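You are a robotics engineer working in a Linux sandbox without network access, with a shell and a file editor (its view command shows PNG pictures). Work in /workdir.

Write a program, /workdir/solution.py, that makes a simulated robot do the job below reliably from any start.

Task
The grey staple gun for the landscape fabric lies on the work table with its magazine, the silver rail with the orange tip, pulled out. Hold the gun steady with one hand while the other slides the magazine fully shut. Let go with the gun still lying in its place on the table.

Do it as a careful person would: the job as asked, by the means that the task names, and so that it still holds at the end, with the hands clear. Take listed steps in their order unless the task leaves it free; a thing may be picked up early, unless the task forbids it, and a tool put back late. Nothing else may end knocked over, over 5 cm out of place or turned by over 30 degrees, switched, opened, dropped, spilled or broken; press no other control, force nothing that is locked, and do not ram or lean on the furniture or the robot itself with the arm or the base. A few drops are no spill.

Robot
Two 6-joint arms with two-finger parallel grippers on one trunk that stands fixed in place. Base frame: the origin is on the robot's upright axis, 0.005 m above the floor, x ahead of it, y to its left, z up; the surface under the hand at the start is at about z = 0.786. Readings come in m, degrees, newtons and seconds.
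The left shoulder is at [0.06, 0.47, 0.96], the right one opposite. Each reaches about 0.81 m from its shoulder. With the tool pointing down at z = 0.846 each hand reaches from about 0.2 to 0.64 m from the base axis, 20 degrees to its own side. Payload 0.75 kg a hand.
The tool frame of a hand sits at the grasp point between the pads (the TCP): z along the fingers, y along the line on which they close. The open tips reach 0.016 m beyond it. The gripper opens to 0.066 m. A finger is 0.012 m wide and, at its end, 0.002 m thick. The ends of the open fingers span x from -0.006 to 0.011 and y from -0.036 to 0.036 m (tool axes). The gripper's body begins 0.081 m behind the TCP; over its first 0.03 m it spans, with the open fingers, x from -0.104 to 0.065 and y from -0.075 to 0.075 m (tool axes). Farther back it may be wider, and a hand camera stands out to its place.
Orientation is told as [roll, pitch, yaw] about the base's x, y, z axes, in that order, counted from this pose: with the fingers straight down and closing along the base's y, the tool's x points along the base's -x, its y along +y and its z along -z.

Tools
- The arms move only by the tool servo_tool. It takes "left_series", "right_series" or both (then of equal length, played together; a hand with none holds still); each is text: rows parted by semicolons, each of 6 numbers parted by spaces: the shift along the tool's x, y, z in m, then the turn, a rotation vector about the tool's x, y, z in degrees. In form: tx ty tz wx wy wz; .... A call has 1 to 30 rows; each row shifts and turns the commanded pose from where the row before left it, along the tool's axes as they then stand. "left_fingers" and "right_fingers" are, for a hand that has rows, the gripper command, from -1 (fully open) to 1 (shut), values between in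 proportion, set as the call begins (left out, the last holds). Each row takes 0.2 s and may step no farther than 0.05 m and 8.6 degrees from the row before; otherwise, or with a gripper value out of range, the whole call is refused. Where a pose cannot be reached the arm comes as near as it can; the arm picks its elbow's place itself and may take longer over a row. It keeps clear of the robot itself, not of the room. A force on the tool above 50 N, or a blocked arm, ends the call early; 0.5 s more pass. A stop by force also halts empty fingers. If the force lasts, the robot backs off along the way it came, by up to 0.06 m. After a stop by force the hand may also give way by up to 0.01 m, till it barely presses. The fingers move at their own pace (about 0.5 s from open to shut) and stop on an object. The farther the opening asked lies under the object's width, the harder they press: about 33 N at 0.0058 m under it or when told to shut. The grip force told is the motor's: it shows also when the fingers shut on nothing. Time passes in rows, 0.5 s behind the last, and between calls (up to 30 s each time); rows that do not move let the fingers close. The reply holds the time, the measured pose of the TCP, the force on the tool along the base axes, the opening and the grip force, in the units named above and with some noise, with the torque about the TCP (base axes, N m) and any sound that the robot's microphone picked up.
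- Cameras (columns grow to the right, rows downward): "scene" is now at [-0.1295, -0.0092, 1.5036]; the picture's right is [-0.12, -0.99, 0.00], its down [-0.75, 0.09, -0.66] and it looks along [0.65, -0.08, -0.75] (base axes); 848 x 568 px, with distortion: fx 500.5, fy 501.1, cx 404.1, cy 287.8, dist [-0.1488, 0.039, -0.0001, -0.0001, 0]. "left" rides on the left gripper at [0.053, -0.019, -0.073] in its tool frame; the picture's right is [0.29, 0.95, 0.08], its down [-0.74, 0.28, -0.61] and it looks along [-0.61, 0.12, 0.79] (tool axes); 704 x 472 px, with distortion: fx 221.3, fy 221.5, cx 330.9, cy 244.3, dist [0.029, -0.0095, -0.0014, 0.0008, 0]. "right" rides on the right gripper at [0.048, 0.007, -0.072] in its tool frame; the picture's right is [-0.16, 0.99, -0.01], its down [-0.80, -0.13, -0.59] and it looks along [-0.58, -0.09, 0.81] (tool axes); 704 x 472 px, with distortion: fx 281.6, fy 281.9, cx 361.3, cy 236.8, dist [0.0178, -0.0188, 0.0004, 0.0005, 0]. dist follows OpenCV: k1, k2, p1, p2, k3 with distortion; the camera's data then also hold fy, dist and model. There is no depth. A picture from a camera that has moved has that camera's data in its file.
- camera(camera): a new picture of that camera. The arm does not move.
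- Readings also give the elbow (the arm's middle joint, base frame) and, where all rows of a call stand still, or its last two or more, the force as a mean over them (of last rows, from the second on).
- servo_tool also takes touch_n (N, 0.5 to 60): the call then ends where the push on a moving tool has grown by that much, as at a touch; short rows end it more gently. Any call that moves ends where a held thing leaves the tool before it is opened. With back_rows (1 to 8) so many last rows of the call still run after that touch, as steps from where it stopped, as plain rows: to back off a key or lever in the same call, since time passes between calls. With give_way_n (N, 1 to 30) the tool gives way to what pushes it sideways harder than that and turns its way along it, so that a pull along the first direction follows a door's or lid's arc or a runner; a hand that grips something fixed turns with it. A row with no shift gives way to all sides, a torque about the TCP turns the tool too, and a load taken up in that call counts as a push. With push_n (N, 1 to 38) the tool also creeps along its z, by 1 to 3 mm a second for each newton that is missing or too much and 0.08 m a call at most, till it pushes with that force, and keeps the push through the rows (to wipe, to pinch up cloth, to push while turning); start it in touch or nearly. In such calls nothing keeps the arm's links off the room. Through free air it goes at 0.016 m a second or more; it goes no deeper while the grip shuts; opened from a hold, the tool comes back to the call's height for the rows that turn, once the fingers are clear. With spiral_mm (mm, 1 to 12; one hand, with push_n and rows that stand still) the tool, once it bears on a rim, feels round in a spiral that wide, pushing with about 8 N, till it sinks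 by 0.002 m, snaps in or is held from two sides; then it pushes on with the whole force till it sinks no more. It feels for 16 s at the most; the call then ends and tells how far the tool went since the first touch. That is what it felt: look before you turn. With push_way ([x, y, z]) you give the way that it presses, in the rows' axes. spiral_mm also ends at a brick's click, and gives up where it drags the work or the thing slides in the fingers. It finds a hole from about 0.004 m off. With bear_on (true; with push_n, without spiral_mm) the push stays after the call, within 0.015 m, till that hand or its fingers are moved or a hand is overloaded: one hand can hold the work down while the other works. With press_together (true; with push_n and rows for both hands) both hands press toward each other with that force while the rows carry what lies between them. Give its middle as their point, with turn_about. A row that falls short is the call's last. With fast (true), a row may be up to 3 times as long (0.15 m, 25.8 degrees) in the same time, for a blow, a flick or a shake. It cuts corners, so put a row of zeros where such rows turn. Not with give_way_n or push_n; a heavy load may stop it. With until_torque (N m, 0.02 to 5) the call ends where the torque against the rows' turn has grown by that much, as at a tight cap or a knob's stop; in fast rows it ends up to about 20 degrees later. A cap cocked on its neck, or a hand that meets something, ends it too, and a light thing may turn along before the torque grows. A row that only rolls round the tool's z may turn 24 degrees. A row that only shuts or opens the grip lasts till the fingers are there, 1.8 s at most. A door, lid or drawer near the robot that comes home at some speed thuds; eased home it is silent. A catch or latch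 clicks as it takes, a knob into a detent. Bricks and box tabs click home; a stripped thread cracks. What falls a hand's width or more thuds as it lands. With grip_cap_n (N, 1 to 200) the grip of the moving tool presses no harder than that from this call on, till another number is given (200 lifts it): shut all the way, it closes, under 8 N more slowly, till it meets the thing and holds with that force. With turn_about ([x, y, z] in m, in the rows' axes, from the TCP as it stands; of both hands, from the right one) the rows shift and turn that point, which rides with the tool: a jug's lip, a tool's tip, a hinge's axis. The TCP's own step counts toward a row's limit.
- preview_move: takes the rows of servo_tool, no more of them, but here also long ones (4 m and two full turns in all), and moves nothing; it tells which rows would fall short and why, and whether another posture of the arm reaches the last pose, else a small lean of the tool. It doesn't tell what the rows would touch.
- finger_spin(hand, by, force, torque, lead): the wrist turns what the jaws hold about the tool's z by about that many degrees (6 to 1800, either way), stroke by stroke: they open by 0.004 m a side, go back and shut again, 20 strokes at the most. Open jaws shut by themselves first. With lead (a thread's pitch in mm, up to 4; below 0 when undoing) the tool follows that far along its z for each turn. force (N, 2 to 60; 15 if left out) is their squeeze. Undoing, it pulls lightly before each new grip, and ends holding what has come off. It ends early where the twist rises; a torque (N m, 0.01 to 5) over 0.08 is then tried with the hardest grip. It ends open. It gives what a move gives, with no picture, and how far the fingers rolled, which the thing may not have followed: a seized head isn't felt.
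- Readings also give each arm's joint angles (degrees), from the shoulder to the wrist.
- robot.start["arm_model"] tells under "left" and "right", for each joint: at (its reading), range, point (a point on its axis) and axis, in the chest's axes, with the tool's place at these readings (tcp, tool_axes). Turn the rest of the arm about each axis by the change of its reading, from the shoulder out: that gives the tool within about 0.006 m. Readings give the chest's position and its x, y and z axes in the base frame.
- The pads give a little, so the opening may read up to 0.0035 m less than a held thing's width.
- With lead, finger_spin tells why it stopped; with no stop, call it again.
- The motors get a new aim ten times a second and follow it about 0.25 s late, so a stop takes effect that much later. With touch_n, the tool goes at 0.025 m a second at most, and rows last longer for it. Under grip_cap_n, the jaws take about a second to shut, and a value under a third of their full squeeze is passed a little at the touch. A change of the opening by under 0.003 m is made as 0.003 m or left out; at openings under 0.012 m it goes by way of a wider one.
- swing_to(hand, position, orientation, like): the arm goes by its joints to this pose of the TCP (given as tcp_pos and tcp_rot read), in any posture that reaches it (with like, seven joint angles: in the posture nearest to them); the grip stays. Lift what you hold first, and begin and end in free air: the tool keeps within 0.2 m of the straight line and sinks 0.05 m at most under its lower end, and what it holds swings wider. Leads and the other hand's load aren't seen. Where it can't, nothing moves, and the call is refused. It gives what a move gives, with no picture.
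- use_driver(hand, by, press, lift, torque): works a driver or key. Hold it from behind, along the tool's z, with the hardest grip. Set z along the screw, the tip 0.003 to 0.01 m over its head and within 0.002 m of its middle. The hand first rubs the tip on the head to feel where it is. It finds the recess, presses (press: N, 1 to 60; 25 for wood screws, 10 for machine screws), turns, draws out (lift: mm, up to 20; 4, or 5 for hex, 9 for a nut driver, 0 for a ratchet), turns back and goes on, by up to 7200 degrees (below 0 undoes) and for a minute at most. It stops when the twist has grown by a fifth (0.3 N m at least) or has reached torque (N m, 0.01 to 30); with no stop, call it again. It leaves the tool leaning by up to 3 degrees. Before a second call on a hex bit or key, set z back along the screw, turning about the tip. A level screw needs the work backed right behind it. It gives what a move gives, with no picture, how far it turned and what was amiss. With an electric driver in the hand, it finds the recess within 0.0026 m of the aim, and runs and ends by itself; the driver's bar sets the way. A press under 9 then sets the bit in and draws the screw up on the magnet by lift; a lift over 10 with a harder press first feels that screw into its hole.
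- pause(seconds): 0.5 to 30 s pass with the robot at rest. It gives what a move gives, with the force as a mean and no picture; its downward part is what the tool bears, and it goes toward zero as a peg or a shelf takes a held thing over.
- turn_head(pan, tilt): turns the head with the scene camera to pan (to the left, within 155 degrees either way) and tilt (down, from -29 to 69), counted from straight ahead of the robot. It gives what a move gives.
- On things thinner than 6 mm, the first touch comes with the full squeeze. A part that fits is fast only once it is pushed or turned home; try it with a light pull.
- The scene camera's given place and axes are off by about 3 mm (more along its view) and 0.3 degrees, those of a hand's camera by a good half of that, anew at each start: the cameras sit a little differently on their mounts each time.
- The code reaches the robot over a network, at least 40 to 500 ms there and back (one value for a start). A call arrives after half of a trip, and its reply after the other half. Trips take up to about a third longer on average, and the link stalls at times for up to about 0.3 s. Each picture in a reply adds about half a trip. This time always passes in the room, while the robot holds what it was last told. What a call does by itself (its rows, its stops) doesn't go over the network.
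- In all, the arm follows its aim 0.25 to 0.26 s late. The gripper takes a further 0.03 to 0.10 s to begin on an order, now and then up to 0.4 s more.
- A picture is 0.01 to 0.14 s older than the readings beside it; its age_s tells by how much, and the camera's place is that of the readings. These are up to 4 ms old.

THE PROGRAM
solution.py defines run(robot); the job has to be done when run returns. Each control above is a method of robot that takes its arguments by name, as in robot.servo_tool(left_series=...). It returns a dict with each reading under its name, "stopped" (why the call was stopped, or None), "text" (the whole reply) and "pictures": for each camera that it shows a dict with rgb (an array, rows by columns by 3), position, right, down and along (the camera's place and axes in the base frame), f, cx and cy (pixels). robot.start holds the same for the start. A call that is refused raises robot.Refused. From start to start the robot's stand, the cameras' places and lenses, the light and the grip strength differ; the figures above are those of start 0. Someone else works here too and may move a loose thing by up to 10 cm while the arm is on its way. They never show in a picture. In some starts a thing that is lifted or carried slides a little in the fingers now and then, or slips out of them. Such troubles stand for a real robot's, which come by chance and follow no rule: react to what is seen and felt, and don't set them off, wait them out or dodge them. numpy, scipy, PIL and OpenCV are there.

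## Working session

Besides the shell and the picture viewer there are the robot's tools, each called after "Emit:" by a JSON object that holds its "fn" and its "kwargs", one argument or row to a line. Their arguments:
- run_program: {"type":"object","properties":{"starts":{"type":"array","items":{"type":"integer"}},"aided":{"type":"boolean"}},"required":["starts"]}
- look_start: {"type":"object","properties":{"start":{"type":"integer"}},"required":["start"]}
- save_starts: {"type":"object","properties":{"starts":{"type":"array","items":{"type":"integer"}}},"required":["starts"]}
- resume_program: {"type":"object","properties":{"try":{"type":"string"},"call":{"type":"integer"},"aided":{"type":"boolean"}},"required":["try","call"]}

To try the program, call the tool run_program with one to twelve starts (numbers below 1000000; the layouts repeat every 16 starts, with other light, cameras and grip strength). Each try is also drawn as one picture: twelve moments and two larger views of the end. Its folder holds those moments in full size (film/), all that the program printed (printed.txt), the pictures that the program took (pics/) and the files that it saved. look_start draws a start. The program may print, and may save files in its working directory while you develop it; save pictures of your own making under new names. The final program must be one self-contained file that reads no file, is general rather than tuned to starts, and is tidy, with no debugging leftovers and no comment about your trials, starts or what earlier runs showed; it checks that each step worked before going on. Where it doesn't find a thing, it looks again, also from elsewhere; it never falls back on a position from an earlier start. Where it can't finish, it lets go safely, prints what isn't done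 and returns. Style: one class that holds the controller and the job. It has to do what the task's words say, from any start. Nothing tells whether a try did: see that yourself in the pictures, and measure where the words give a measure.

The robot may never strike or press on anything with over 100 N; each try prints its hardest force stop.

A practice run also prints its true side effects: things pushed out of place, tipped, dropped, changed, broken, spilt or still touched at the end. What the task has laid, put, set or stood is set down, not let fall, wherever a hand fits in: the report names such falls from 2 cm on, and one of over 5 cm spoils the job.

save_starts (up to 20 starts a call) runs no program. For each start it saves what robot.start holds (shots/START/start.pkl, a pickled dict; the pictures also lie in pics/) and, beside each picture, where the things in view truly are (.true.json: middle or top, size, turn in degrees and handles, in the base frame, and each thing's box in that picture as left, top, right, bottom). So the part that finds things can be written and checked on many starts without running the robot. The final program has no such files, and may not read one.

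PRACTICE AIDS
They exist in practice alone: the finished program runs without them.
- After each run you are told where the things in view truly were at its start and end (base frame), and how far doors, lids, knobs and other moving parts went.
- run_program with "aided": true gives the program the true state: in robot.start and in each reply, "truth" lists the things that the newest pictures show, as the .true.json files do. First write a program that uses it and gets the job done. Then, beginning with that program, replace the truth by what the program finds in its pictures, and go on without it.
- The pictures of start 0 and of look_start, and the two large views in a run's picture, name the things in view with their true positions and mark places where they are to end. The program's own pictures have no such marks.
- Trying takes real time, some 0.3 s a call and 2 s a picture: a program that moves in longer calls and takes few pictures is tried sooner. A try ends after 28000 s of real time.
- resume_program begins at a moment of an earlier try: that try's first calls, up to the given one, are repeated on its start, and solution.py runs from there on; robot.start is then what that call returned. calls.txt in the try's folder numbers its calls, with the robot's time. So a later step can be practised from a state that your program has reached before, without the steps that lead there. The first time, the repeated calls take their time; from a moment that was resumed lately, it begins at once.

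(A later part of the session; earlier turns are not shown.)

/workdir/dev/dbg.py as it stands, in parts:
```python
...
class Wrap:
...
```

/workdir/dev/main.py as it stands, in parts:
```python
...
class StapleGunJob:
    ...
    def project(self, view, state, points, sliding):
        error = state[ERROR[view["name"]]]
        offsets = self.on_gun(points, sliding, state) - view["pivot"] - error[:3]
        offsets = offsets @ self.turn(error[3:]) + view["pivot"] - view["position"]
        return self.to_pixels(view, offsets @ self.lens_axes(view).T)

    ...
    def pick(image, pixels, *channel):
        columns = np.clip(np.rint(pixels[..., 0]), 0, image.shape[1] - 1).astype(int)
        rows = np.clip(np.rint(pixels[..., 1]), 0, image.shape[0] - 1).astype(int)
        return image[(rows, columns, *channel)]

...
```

View /workdir/runs/010_start3217/film.png

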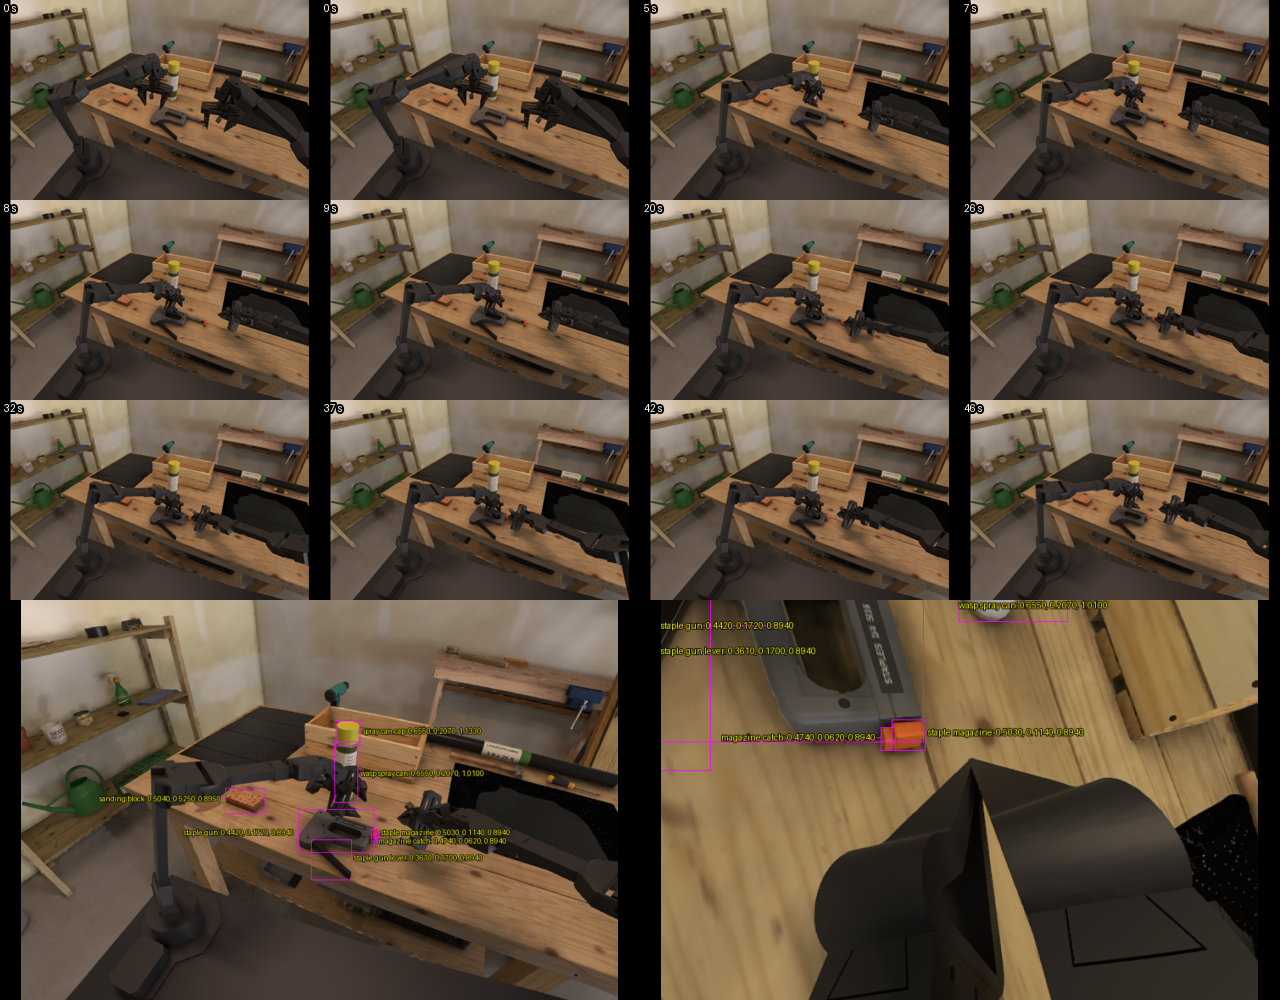

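View /workdir/runs/010_start3319/film.png

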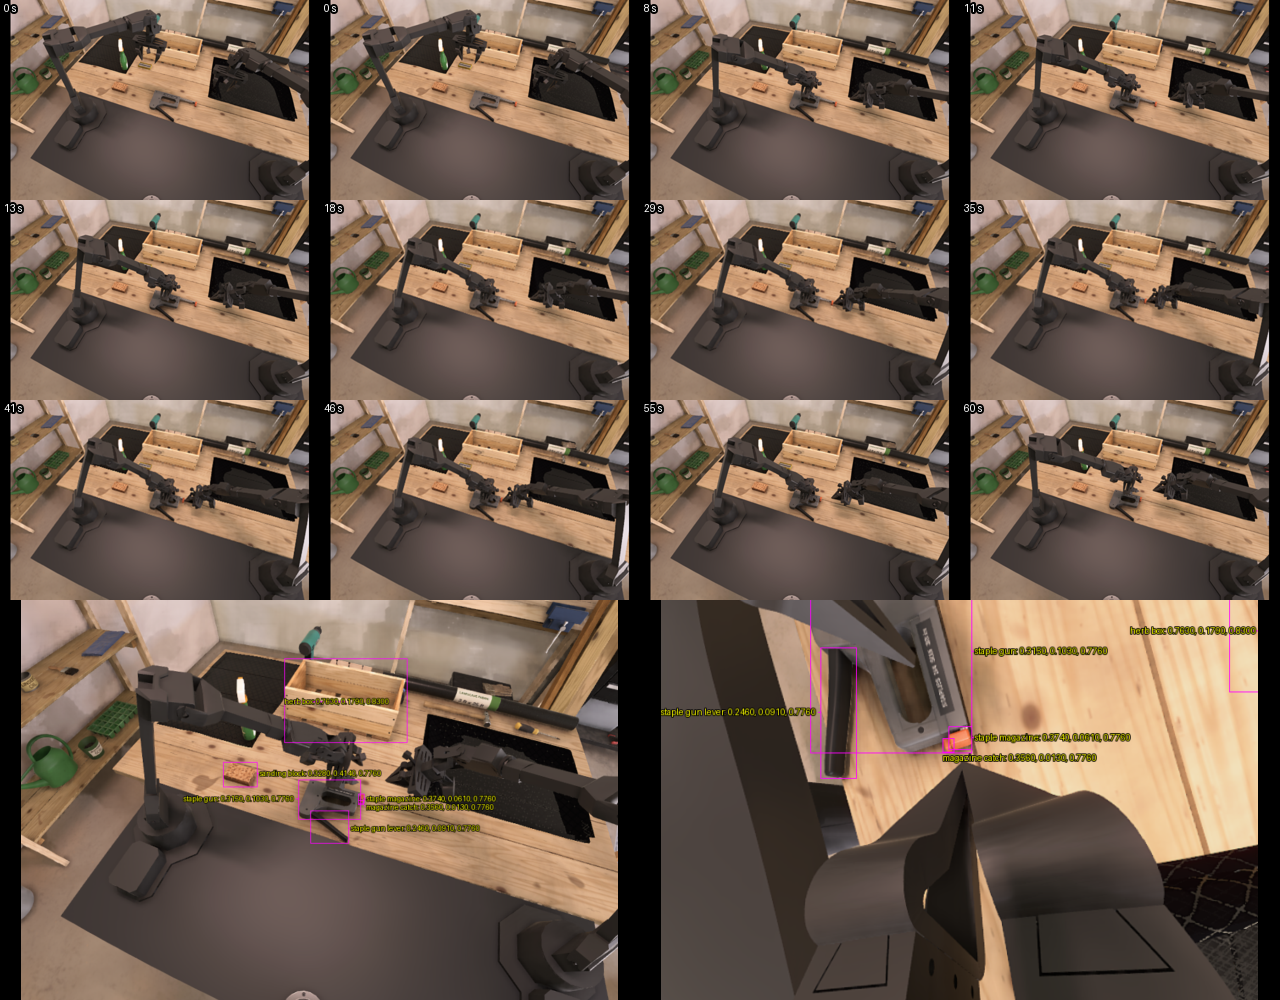

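```bash
cd /workdir && cat runs/010_start3217/calls.txt | cut -c1-150 | head -70; cat dev/ed.py
```

```text
1 0.1 s camera
2 4.8 s servo_tool
3 4.9 s camera
4 5.0 s camera
5 5.2 s camera
6 6.5 s servo_tool
7 6.5 s camera
8 6.7 s camera
9 7.8 s servo_tool
10 7.8 s camera
11 8.0 s camera
12 8.9 s servo_tool
13 8.9 s camera
14 9.1 s camera
15 10.8 s servo_tool
16 10.8 s camera
17 12.3 s servo_tool
18 12.4 s camera
19 13.9 s servo_tool
20 13.9 s camera
21 15.2 s servo_tool
22 15.2 s camera
23 16.3 s servo_tool
24 16.3 s camera
25 17.2 s servo_tool
26 17.3 s camera
27 18.7 s servo_tool
28 18.8 s camera
29 20.3 s servo_tool
30 20.4 s camera
31 21.8 s servo_tool
32 21.9 s camera
33 23.3 s servo_tool
34 23.4 s camera
35 24.8 s servo_tool
36 24.9 s camera
37 25.9 s servo_tool
38 26.0 s camera
39 27.1 s servo_tool
40 27.1 s camera
41 28.3 s servo_tool
42 28.6 s camera
43 29.6 s servo_tool
44 29.6 s camera
45 30.7 s servo_tool
46 30.8 s camera
47 31.8 s servo_tool
48 31.9 s camera
49 32.9 s servo_tool
50 33.0 s camera
51 34.1 s servo_tool
52 34.1 s camera
53 35.2 s servo_tool
54 35.2 s camera
55 36.3 s servo_tool
56 36.3 s camera
57 37.4 s servo_tool
58 37.5 s camera
59 39.3 s servo_tool
60 40.9 s servo_tool
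61 41.8 s servo_tool
62 41.9 s camera
63 42.0 s camera
64 43.3 s servo_tool
65 45.5 s servo_tool
66 45.6 s camera
s=open('/workdir/dev/main.py').read()
def rep(a,b):
    global s
    assert s.count(a)==1,(a,s.count(a)); s=s.replace(a,b)
def between(a,b,new):
    global s
    i=s.index(a); j=s.index(b,i); s=s[:i]+new+s[j:]
def save():
    open('/workdir/dev/main.py','w').write(s); open('/workdir/solution.py','w').write(s+open('/workdir/dev/dbg.py').read())
```

```bash
cd /workdir/dev && cp main.py main_v6_unaided12.py && cat > inj.py <<'EOF'

# ---- stale-estimate test: the program believes the gun lies elsewhere for its first moves
class Inj(Dbg):
    blind=0; once=False
    def detect(s):
        r=super().detect()
        if r and not s.once:
            s.once=True
            rg=np.random.default_rng(int(abs(s.state[0])*1e7))
            a=rg.uniform(0,6.28); d=rg.uniform(.02,.1); y=rg.uniform(-.3,.3)
            s.state[:2]+=d*np.cos(a),d*np.sin(a); s.state[3]+=y
            s.blind=int(rg.integers(1,4))
            print('INJECT',np.round([d*np.cos(a)*1000,d*np.sin(a)*1000,np.degrees(y)]),'moves',s.blind)
        else: print('detect',r)
        return r
    def move(s,*a,**k):
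        s.blind=max(0,s.blind-1); return super().move(*a,**k)
    def look(s,*a,**k): return True if s.blind else super().look(*a,**k)
    def check_unmoved(s):
        if not s.blind: super().check_unmoved()
Dbg0=Dbg
def run(robot):
    w=Wrap(robot); j=Inj(w)
    try: j.run()
    finally:
        print('fmax %.0f'%j.fmax); open('dbg.txt','w').write('\n'.join(_out)); pickle.dump(w.log,open('log.pkl','wb'))
EOF
cat main.py dbg.py inj.py > ../solution.py; cd ..; python3 -c "import solution"; df -h /workdir | tail -1
```

```text
/dev/vda        252G  5.3G   76G   7% /
```

Emit:
{"fn": "run_program", "kwargs": {
  "starts": [0,1,2,3,5,7,12,13],
  "aided": true
}}

```text
start 0: the program ran to its end; ended at 85 s after 73 calls; force stops 0; side effects: none; picture: runs/011_start0/film.png
truly, at the start (base frame, m): staple gun middle [0.397, 0.014, 0.8], turned 83.0 degrees; staple magazine middle [0.442, -0.131, 0.8], slid to 0.0957 (shut 0.0, open 0.101); staple gun lever middle [0.325, 0.011, 0.8], turned to -0.0 degrees (shut 0.0, open 27.0); magazine catch middle [0.418, -0.179, 0.8], slid to -0.0 (shut 0.0, open 0.005); walnut stain tin middle [0.661, -0.181, 0.843], turned 145.0 degrees; sanding block middle [0.456, 0.338, 0.799], turned -97.0 degrees; staple strip middle [0.654, 0.203, 0.794], turned -117.0 degrees; staple box middle [0.662, 0.199, 0.794], turned -117.0 degrees; staple strip middle [0.67, 0.195, 0.794], turned -117.0 degrees; large landscape fabric sheet middle [0.694, -0.576, 0.79], its own corners [[0.446, -0.813, 0.8], [0.51, -0.284, 0.787], [0.523, -0.284, 0.806], [0.46, -0.813, 0.8]], 18% lying open
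truly, at the end (base frame, m): staple gun middle [0.399, 0.015, 0.8], turned 84.0 degrees; staple magazine middle [0.455, -0.035, 0.8], slid to 0.0007 (shut 0.0, open 0.101); magazine catch middle [0.431, -0.083, 0.8], slid to -0.0 (shut 0.0, open 0.005); staple gun lever middle [0.326, 0.011, 0.8], turned to -0.0 degrees (shut 0.0, open 27.0); walnut stain tin middle [0.661, -0.181, 0.843], turned 145.0 degrees; sanding block middle [0.456, 0.338, 0.799], turned -97.0 degrees; herb box middle [0.87, 0.083, 0.856], turned -95.0 degrees
truly, parts that move: staple magazine slides from 0 (shut) to 101 (open) mm: 95.7 at the start, 0.7 to 95.7 on the way, 0.7 at the end; staple gun lever turns from 0 (shut) to 27 (open) degrees: -0 at the start, -0 to -0 on the way, -0 at the end; magazine catch slides from 0 (shut) to 5 (open) mm: -0 at the start, -0 to -0 on the way, -0 at the end
INJECT [-26. -95. -14.] moves 3
SETBACK the gun is no longer where it was seen
detect True
The magazine is shut and the gun lies on the table.
fmax 30

start 1: the program ran to its end; ended at 74 s after 80 calls; force stops 0; side effects: none; picture: runs/011_start1/film.png
truly, at the start (base frame, m): staple gun middle [0.44, 0.166, 0.894], turned 83.0 degrees; staple magazine middle [0.489, 0.004, 0.894], slid to 0.1069 (shut 0.0, open 0.112); staple gun lever middle [0.359, 0.162, 0.894], turned to -0.0 degrees (shut 0.0, open 27.0); magazine catch middle [0.462, -0.049, 0.894], slid to -0.0 (shut 0.0, open 0.005); wasp spray can middle [0.655, 0.207, 1.01], turned 98.0 degrees; spray can cap middle [0.655, 0.207, 1.133], turned 98.0 degrees; sanding block middle [0.504, 0.525, 0.895], turned -97.0 degrees; staple strip middle [0.733, 0.338, 0.888], turned -102.0 degrees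; staple box middle [0.743, 0.336, 0.888], turned -102.0 degrees; staple strip middle [0.753, 0.334, 0.888], turned -102.0 degrees
truly, at the end (base frame, m): staple gun middle [0.444, 0.172, 0.894], turned 83.0 degrees; staple magazine middle [0.505, 0.115, 0.894], slid to 0.0008 (shut 0.0, open 0.112); magazine catch middle [0.478, 0.062, 0.894], slid to -0.0 (shut 0.0, open 0.005); staple gun lever middle [0.363, 0.168, 0.894], turned to -0.0 degrees (shut 0.0, open 27.0); wasp spray can middle [0.655, 0.207, 1.01], turned 98.0 degrees; spray can cap middle [0.655, 0.207, 1.133], turned 98.0 degrees; staple strip middle [0.753, 0.334, 0.888], turned -102.0 degrees; sanding block middle [0.504, 0.525, 0.895], turned -97.0 degrees
truly, parts that move: staple magazine slides from 0 (shut) to 112 (open) mm: 106.9 at the start, 0.8 to 106.9 on the way, 0.8 at the end; staple gun lever turns from 0 (shut) to 27 (open) degrees: -0 at the start, -0 to -0 on the way, -0 at the end; magazine catch slides from 0 (shut) to 5 (open) mm: -0 at the start, -0 to -0 on the way, -0 at the end
detect False
INJECT [-61. -50.  -1.] moves 3
SETBACK the gun is no longer where it was seen
detect True
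The magazine is shut and the gun lies on the table.
fmax 45

start 2: the program ran to its end; ended at 44 s after 63 calls; force stops 0; side effects: none; picture: runs/011_start2/film.png
truly, at the start (base frame, m): staple gun middle [0.319, 0.121, 0.766], turned 86.0 degrees; staple magazine middle [0.366, -0.023, 0.766], slid to 0.0975 (shut 0.0, open 0.098); magazine catch middle [0.345, -0.069, 0.766], slid to -0.0 (shut 0.0, open 0.005); staple gun lever middle [0.249, 0.115, 0.766], turned to -0.0 degrees (shut 0.0, open 27.0); jug cap middle [0.554, 0.503, 1.023], turned 118.0 degrees; sanding block middle [0.362, 0.435, 0.766], turned -94.0 degrees; staple strip middle [0.593, 0.359, 0.761], turned -42.0 degrees; staple box middle [0.599, 0.366, 0.76], turned -42.0 degrees; motor oil jug middle [0.528, 0.552, 0.894], turned 118.0 degrees; staple strip middle [0.605, 0.372, 0.761], turned -42.0 degrees
truly, at the end (base frame, m): staple gun middle [0.321, 0.124, 0.766], turned 85.0 degrees; staple magazine middle [0.376, 0.076, 0.766], slid to 0.0007 (shut 0.0, open 0.098); magazine catch middle [0.354, 0.029, 0.766], slid to -0.0 (shut 0.0, open 0.005); staple gun lever middle [0.251, 0.118, 0.766], turned to -0.0 degrees (shut 0.0, open 27.0); sanding block middle [0.362, 0.435, 0.766], turned -94.0 degrees; staple box middle [0.599, 0.366, 0.76], turned -42.0 degrees; herb box middle [0.779, 0.124, 0.82], turned -94.0 degrees
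truly, parts that move: staple magazine slides from 0 (shut) to 98 (open) mm: 97.5 at the start, 0.7 to 97.5 on the way, 0.7 at the end; magazine catch slides from 0 (shut) to 5 (open) mm: -0 at the start, -0 to -0 on the way, -0 at the end; staple gun lever turns from 0 (shut) to 27 (open) degrees: -0 at the start, -0 to -0 on the way, -0 at the end
INJECT [ 42.  45. -10.] moves 1
SETBACK the gun is no longer where it was seen
detect True
The magazine is shut and the gun lies on the table.
fmax 35

start 3: the program ran to its end; ended at 48 s after 63 calls; force stops 0; side effects: none; picture: runs/011_start3/film.png
truly, at the start (base frame, m): staple gun middle [0.372, 0.137, 0.777], turned 89.0 degrees; staple magazine middle [0.428, -0.002, 0.777], slid to 0.0969 (shut 0.0, open 0.097); magazine catch middle [0.41, -0.05, 0.777], slid to -0.0 (shut 0.0, open 0.005); staple gun lever middle [0.303, 0.127, 0.776], turned to -0.0 degrees (shut 0.0, open 27.0); sanding block middle [0.395, 0.451, 0.776], turned -91.0 degrees; staple strip middle [0.617, 0.319, 0.771], turned -86.0 degrees; staple box middle [0.626, 0.319, 0.771], turned -86.0 degrees; staple strip middle [0.635, 0.32, 0.771], turned -86.0 degrees
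truly, at the end (base frame, m): staple gun middle [0.374, 0.138, 0.777], turned 90.0 degrees; staple magazine middle [0.432, 0.096, 0.777], slid to 0.0007 (shut 0.0, open 0.097); magazine catch middle [0.415, 0.048, 0.777], slid to -0.0 (shut 0.0, open 0.005); staple gun lever middle [0.305, 0.127, 0.776], turned to -0.0 degrees (shut 0.0, open 27.0); staple box middle [0.626, 0.319, 0.771], turned -86.0 degrees; sanding block middle [0.395, 0.451, 0.776], turned -91.0 degrees; herb box middle [0.826, 0.183, 0.83], turned -97.0 degrees
truly, parts that move: staple magazine slides from 0 (shut) to 97 (open) mm: 96.9 at the start, 0.7 to 96.9 on the way, 0.7 at the end; magazine catch slides from 0 (shut) to 5 (open) mm: -0 at the start, -0 to -0 on the way, -0 at the end; staple gun lever turns from 0 (shut) to 27 (open) degrees: -0 at the start, -0 to -0 on the way, -0 at the end
INJECT [ 40.  11. -14.] moves 1
SETBACK the gun is no longer where it was seen
detect True
The magazine is shut and the gun lies on the table.
fmax 35

start 5: the program ran to its end; ended at 61 s after 72 calls; force stops 0; side effects: none; picture: runs/011_start5/film.png
truly, at the start (base frame, m): staple gun middle [0.392, 0.127, 0.864], turned 96.0 degrees; staple magazine middle [0.473, -0.019, 0.864], slid to 0.1079 (shut 0.0, open 0.108); staple gun lever middle [0.317, 0.107, 0.864], turned to -0.0 degrees (shut 0.0, open 27.0); magazine catch middle [0.459, -0.075, 0.864], slid to -0.0 (shut 0.0, open 0.005); walnut stain tin middle [0.658, 0.205, 0.909], turned -74.0 degrees; sanding block middle [0.377, 0.478, 0.864], turned -84.0 degrees; oak stain tin middle [0.702, -0.006, 0.909], turned -18.0 degrees; staple strip middle [0.624, 0.407, 0.858], turned -97.0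 degrees; staple box middle [0.634, 0.406, 0.858], turned -97.0 degrees; staple strip middle [0.643, 0.405, 0.858], turned -97.0 degrees
truly, at the end (base frame, m): staple gun middle [0.395, 0.13, 0.864], turned 97.0 degrees; staple magazine middle [0.466, 0.092, 0.864], slid to 0.0008 (shut 0.0, open 0.108); magazine catch middle [0.453, 0.036, 0.864], slid to -0.0 (shut 0.0, open 0.005); staple gun lever middle [0.321, 0.108, 0.864], turned to -0.0 degrees (shut 0.0, open 27.0); walnut stain tin middle [0.658, 0.205, 0.909], turned -74.0 degrees; oak stain tin middle [0.702, -0.006, 0.909], turned -18.0 degrees; staple box middle [0.634, 0.406, 0.858], turned -97.0 degrees; sanding block middle [0.377, 0.478, 0.864], turned -84.0 degrees
truly, parts that move: staple magazine slides from 0 (shut) to 108 (open) mm: 107.9 at the start, 0.8 to 107.9 on the way, 0.8 at the end; staple gun lever turns from 0 (shut) to 27 (open) degrees: -0 at the start, -0 to -0 on the way, -0 at the end; magazine catch slides from 0 (shut) to 5 (open) mm: -0 at the start, -0 to -0 on the way, -0 at the end
INJECT [ 12.  35. -13.] moves 2
SETBACK the gun is no longer where it was seen
detect True
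The magazine is shut and the gun lies on the table.
fmax 33

start 7: the program ran to its end; ended at 56 s after 63 calls; force stops 0; side effects: none; picture: runs/011_start7/film.png
truly, at the start (base frame, m): staple gun middle [0.312, 0.101, 0.776], turned 91.0 degrees; staple magazine middle [0.371, -0.034, 0.776], slid to 0.0937 (shut 0.0, open 0.097); magazine catch middle [0.354, -0.082, 0.776], slid to -0.0 (shut 0.0, open 0.005); staple gun lever middle [0.243, 0.089, 0.776], turned to -0.0 degrees (shut 0.0, open 27.0); sanding block middle [0.328, 0.415, 0.776], turned -89.0 degrees; staple strip middle [0.569, 0.334, 0.771], turned -89.0 degrees; staple box middle [0.577, 0.334, 0.771], turned -89.0 degrees; staple strip middle [0.586, 0.335, 0.771], turned -89.0 degrees; small spray bottle middle [0.53, 0.48, 0.866], turned -153.0 degrees; small spray bottle trigger middle [0.555, 0.493, 0.929], turned to -0.0 degrees (shut 0.0, open 20.0); herb box middle [0.763, 0.179, 0.83], turned -89.0 degrees
truly, at the end (base frame, m): staple gun middle [0.314, 0.102, 0.776], turned 91.0 degrees; staple magazine middle [0.373, 0.061, 0.776], slid to 0.0007 (shut 0.0, open 0.097); magazine catch middle [0.356, 0.013, 0.776], slid to -0.0 (shut 0.0, open 0.005); staple gun lever middle [0.246, 0.09, 0.776], turned to -0.0 degrees (shut 0.0, open 27.0); sanding block middle [0.328, 0.415, 0.776], turned -89.0 degrees; herb box middle [0.763, 0.179, 0.83], turned -89.0 degrees
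truly, parts that move: staple magazine slides from 0 (shut) to 97 (open) mm: 93.7 at the start, 0.7 to 93.7 on the way, 0.7 at the end; magazine catch slides from 0 (shut) to 5 (open) mm: -0 at the start, -0 to -0 on the way, -0 at the end; staple gun lever turns from 0 (shut) to 27 (open) degrees: -0 at the start, -0 to -0 on the way, -0 at the end; small spray bottle trigger turns from 0 (shut) to 20 (open) degrees: -0 at the start, -0 to -0 on the way, -0 at the end
INJECT [-10.  20. -12.] moves 1
SETBACK the gun is no longer where it was seen
detect True
#52 move t44 {'heard': 'thud'}
The magazine is shut and the gun lies on the table.
fmax 37

start 12: the program ran to its end; ended at 52 s after 69 calls; force stops 0; side effects: none; picture: runs/011_start12/film.png
truly, at the start (base frame, m): staple gun middle [0.379, 0.108, 0.809], turned 93.0 degrees; staple magazine middle [0.447, -0.026, 0.809], slid to 0.0944 (shut 0.0, open 0.101); magazine catch middle [0.431, -0.077, 0.809], slid to -0.0 (shut 0.0, open 0.005); staple gun lever middle [0.309, 0.093, 0.809], turned to -0.0 degrees (shut 0.0, open 27.0); sanding block middle [0.382, 0.436, 0.809], turned -87.0 degrees; staple strip middle [0.647, 0.309, 0.804], turned -71.0 degrees; staple box middle [0.657, 0.313, 0.804], turned -71.0 degrees; staple strip middle [0.667, 0.316, 0.804], turned -71.0 degrees; clay pot middle [0.601, 0.465, 0.848], turned -28.0 degrees
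truly, at the end (base frame, m): staple gun middle [0.38, 0.113, 0.809], turned 93.0 degrees; staple magazine middle [0.443, 0.072, 0.809], slid to 0.0007 (shut 0.0, open 0.101); magazine catch middle [0.427, 0.021, 0.809], slid to -0.0 (shut 0.0, open 0.005); staple gun lever middle [0.309, 0.097, 0.809], turned to -0.0 degrees (shut 0.0, open 27.0); staple box middle [0.657, 0.313, 0.804], turned -71.0 degrees; sanding block middle [0.382, 0.436, 0.809], turned -87.0 degrees; herb box middle [0.845, 0.211, 0.865], turned -87.0 degrees; clay pot middle [0.601, 0.465, 0.848], turned -28.0 degrees
truly, parts that move: staple magazine slides from 0 (shut) to 101 (open) mm: 94.4 at the start, 0.7 to 94.4 on the way, 0.7 at the end; magazine catch slides from 0 (shut) to 5 (open) mm: -0 at the start, -0 to -0 on the way, -0 at the end; staple gun lever turns from 0 (shut) to 27 (open) degrees: -0 at the start, -0 to -0 on the way, -0 at the end
INJECT [-40. -16.   5.] moves 3
SETBACK the gun is no longer where it was seen
detect True
#58 move t42 {'heard': 'thud'}
The magazine is shut and the gun lies on the table.
fmax 35

start 13: the program ran to its end; ended at 59 s after 68 calls; force stops 0; side effects: none; picture: runs/011_start13/film.png
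truly, at the start (base frame, m): staple gun middle [0.367, 0.133, 0.77], turned 93.0 degrees; staple magazine middle [0.431, 0.005, 0.77], slid to 0.0894 (shut 0.0, open 0.097); magazine catch middle [0.415, -0.044, 0.77], slid to -0.0 (shut 0.0, open 0.005); staple gun lever middle [0.298, 0.119, 0.77], turned to -0.0 degrees (shut 0.0, open 27.0); sanding block middle [0.372, 0.449, 0.77], turned -87.0 degrees; staple strip middle [0.581, 0.348, 0.764], turned -127.0 degrees; staple box middle [0.588, 0.343, 0.764], turned -127.0 degrees; staple strip middle [0.595, 0.338, 0.764], turned -127.0 degrees; wood glue bottle middle [0.589, 0.461, 0.906], turned -139.0 degrees
truly, at the end (base frame, m): staple gun middle [0.368, 0.135, 0.77], turned 93.0 degrees; staple magazine middle [0.429, 0.096, 0.77], slid to 0.0007 (shut 0.0, open 0.097); magazine catch middle [0.414, 0.047, 0.77], slid to -0.0 (shut 0.0, open 0.005); staple gun lever middle [0.3, 0.12, 0.77], turned to -0.0 degrees (shut 0.0, open 27.0); staple box middle [0.588, 0.343, 0.764], turned -127.0 degrees; sanding block middle [0.372, 0.449, 0.77], turned -87.0 degrees; wood glue bottle middle [0.589, 0.461, 0.906], turned -139.0 degrees; herb box middle [0.817, 0.228, 0.824], turned -87.0 degrees
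truly, parts that move: staple magazine slides from 0 (shut) to 97 (open) mm: 89.4 at the start, 0.7 to 89.4 on the way, 0.7 at the end; magazine catch slides from 0 (shut) to 5 (open) mm: -0 at the start, -0 to -0 on the way, -0 at the end; staple gun lever turns from 0 (shut) to 27 (open) degrees: -0 at the start, -0 to -0 on the way, -0 at the end
INJECT [79. 58.  8.] moves 2
SETBACK the gun is no longer where it was seen
detect True
The magazine is shut and the gun lies on the table.
fmax 36
```

```bash
cd /workdir/dev && python3 - <<'EOF'
s=open('main.py').read()
print(s.split('\n')[195])
a='''        jacobian = np.stack([(self.project(view, state + step, points, sliding) - pixels) / 1e-5
'''
for i,l in enumerate(s.split('\n')):
    if len(l)>100: print(i+1,l)
a='''        normals = along[:, ::-1] * [-1, 1] / (np.linalg.norm(along, axis=1, keepdims=True) + 1e-9)'''
EOF
awk 'length>100{print FNR": "$0}' main.py
```

```text
        hidden = self.pick(tip, outside) | (self.pick(gun, outside) & ~sliding) | (rims * facing > 0)
196         hidden = self.pick(tip, outside) | (self.pick(gun, outside) & ~sliding) | (rims * facing > 0)
196:         hidden = self.pick(tip, outside) | (self.pick(gun, outside) & ~sliding) | (rims * facing > 0)
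```

```bash
cd /workdir/dev && python3 - <<'EOF'
s=open('main.py').read()
a='''        hidden = self.pick(tip, outside) | (self.pick(gun, outside) & ~sliding) | (rims * facing > 0)
'''
b='''        hidden = (self.pick(tip, outside) | (self.pick(gun, outside) & ~sliding)
                  | (rims * facing > 0))
'''
assert s.count(a)==1
open('main.py','w').write(s.replace(a,b))
EOF
cp main.py ../solution.py; cd ..; python3 -c "import solution"; grep -nE "truth|open\(|pickle|dbg|Setback|^class " solution.py; md5sum solution.py; python3 -c "print([ (n, n%16) for n in [71212, 82461, 93710, 104959, 215200, 326401, 437605, 548811, 660002, 771207, 882412, 993617]])"
```

```text
70:class StapleGunJob:
8d75503e18e32a424a02530be153c324  solution.py
[(71212, 12), (82461, 13), (93710, 14), (104959, 15), (215200, 0), (326401, 1), (437605, 5), (548811, 11), (660002, 2), (771207, 7), (882412, 12), (993617, 1)]
```

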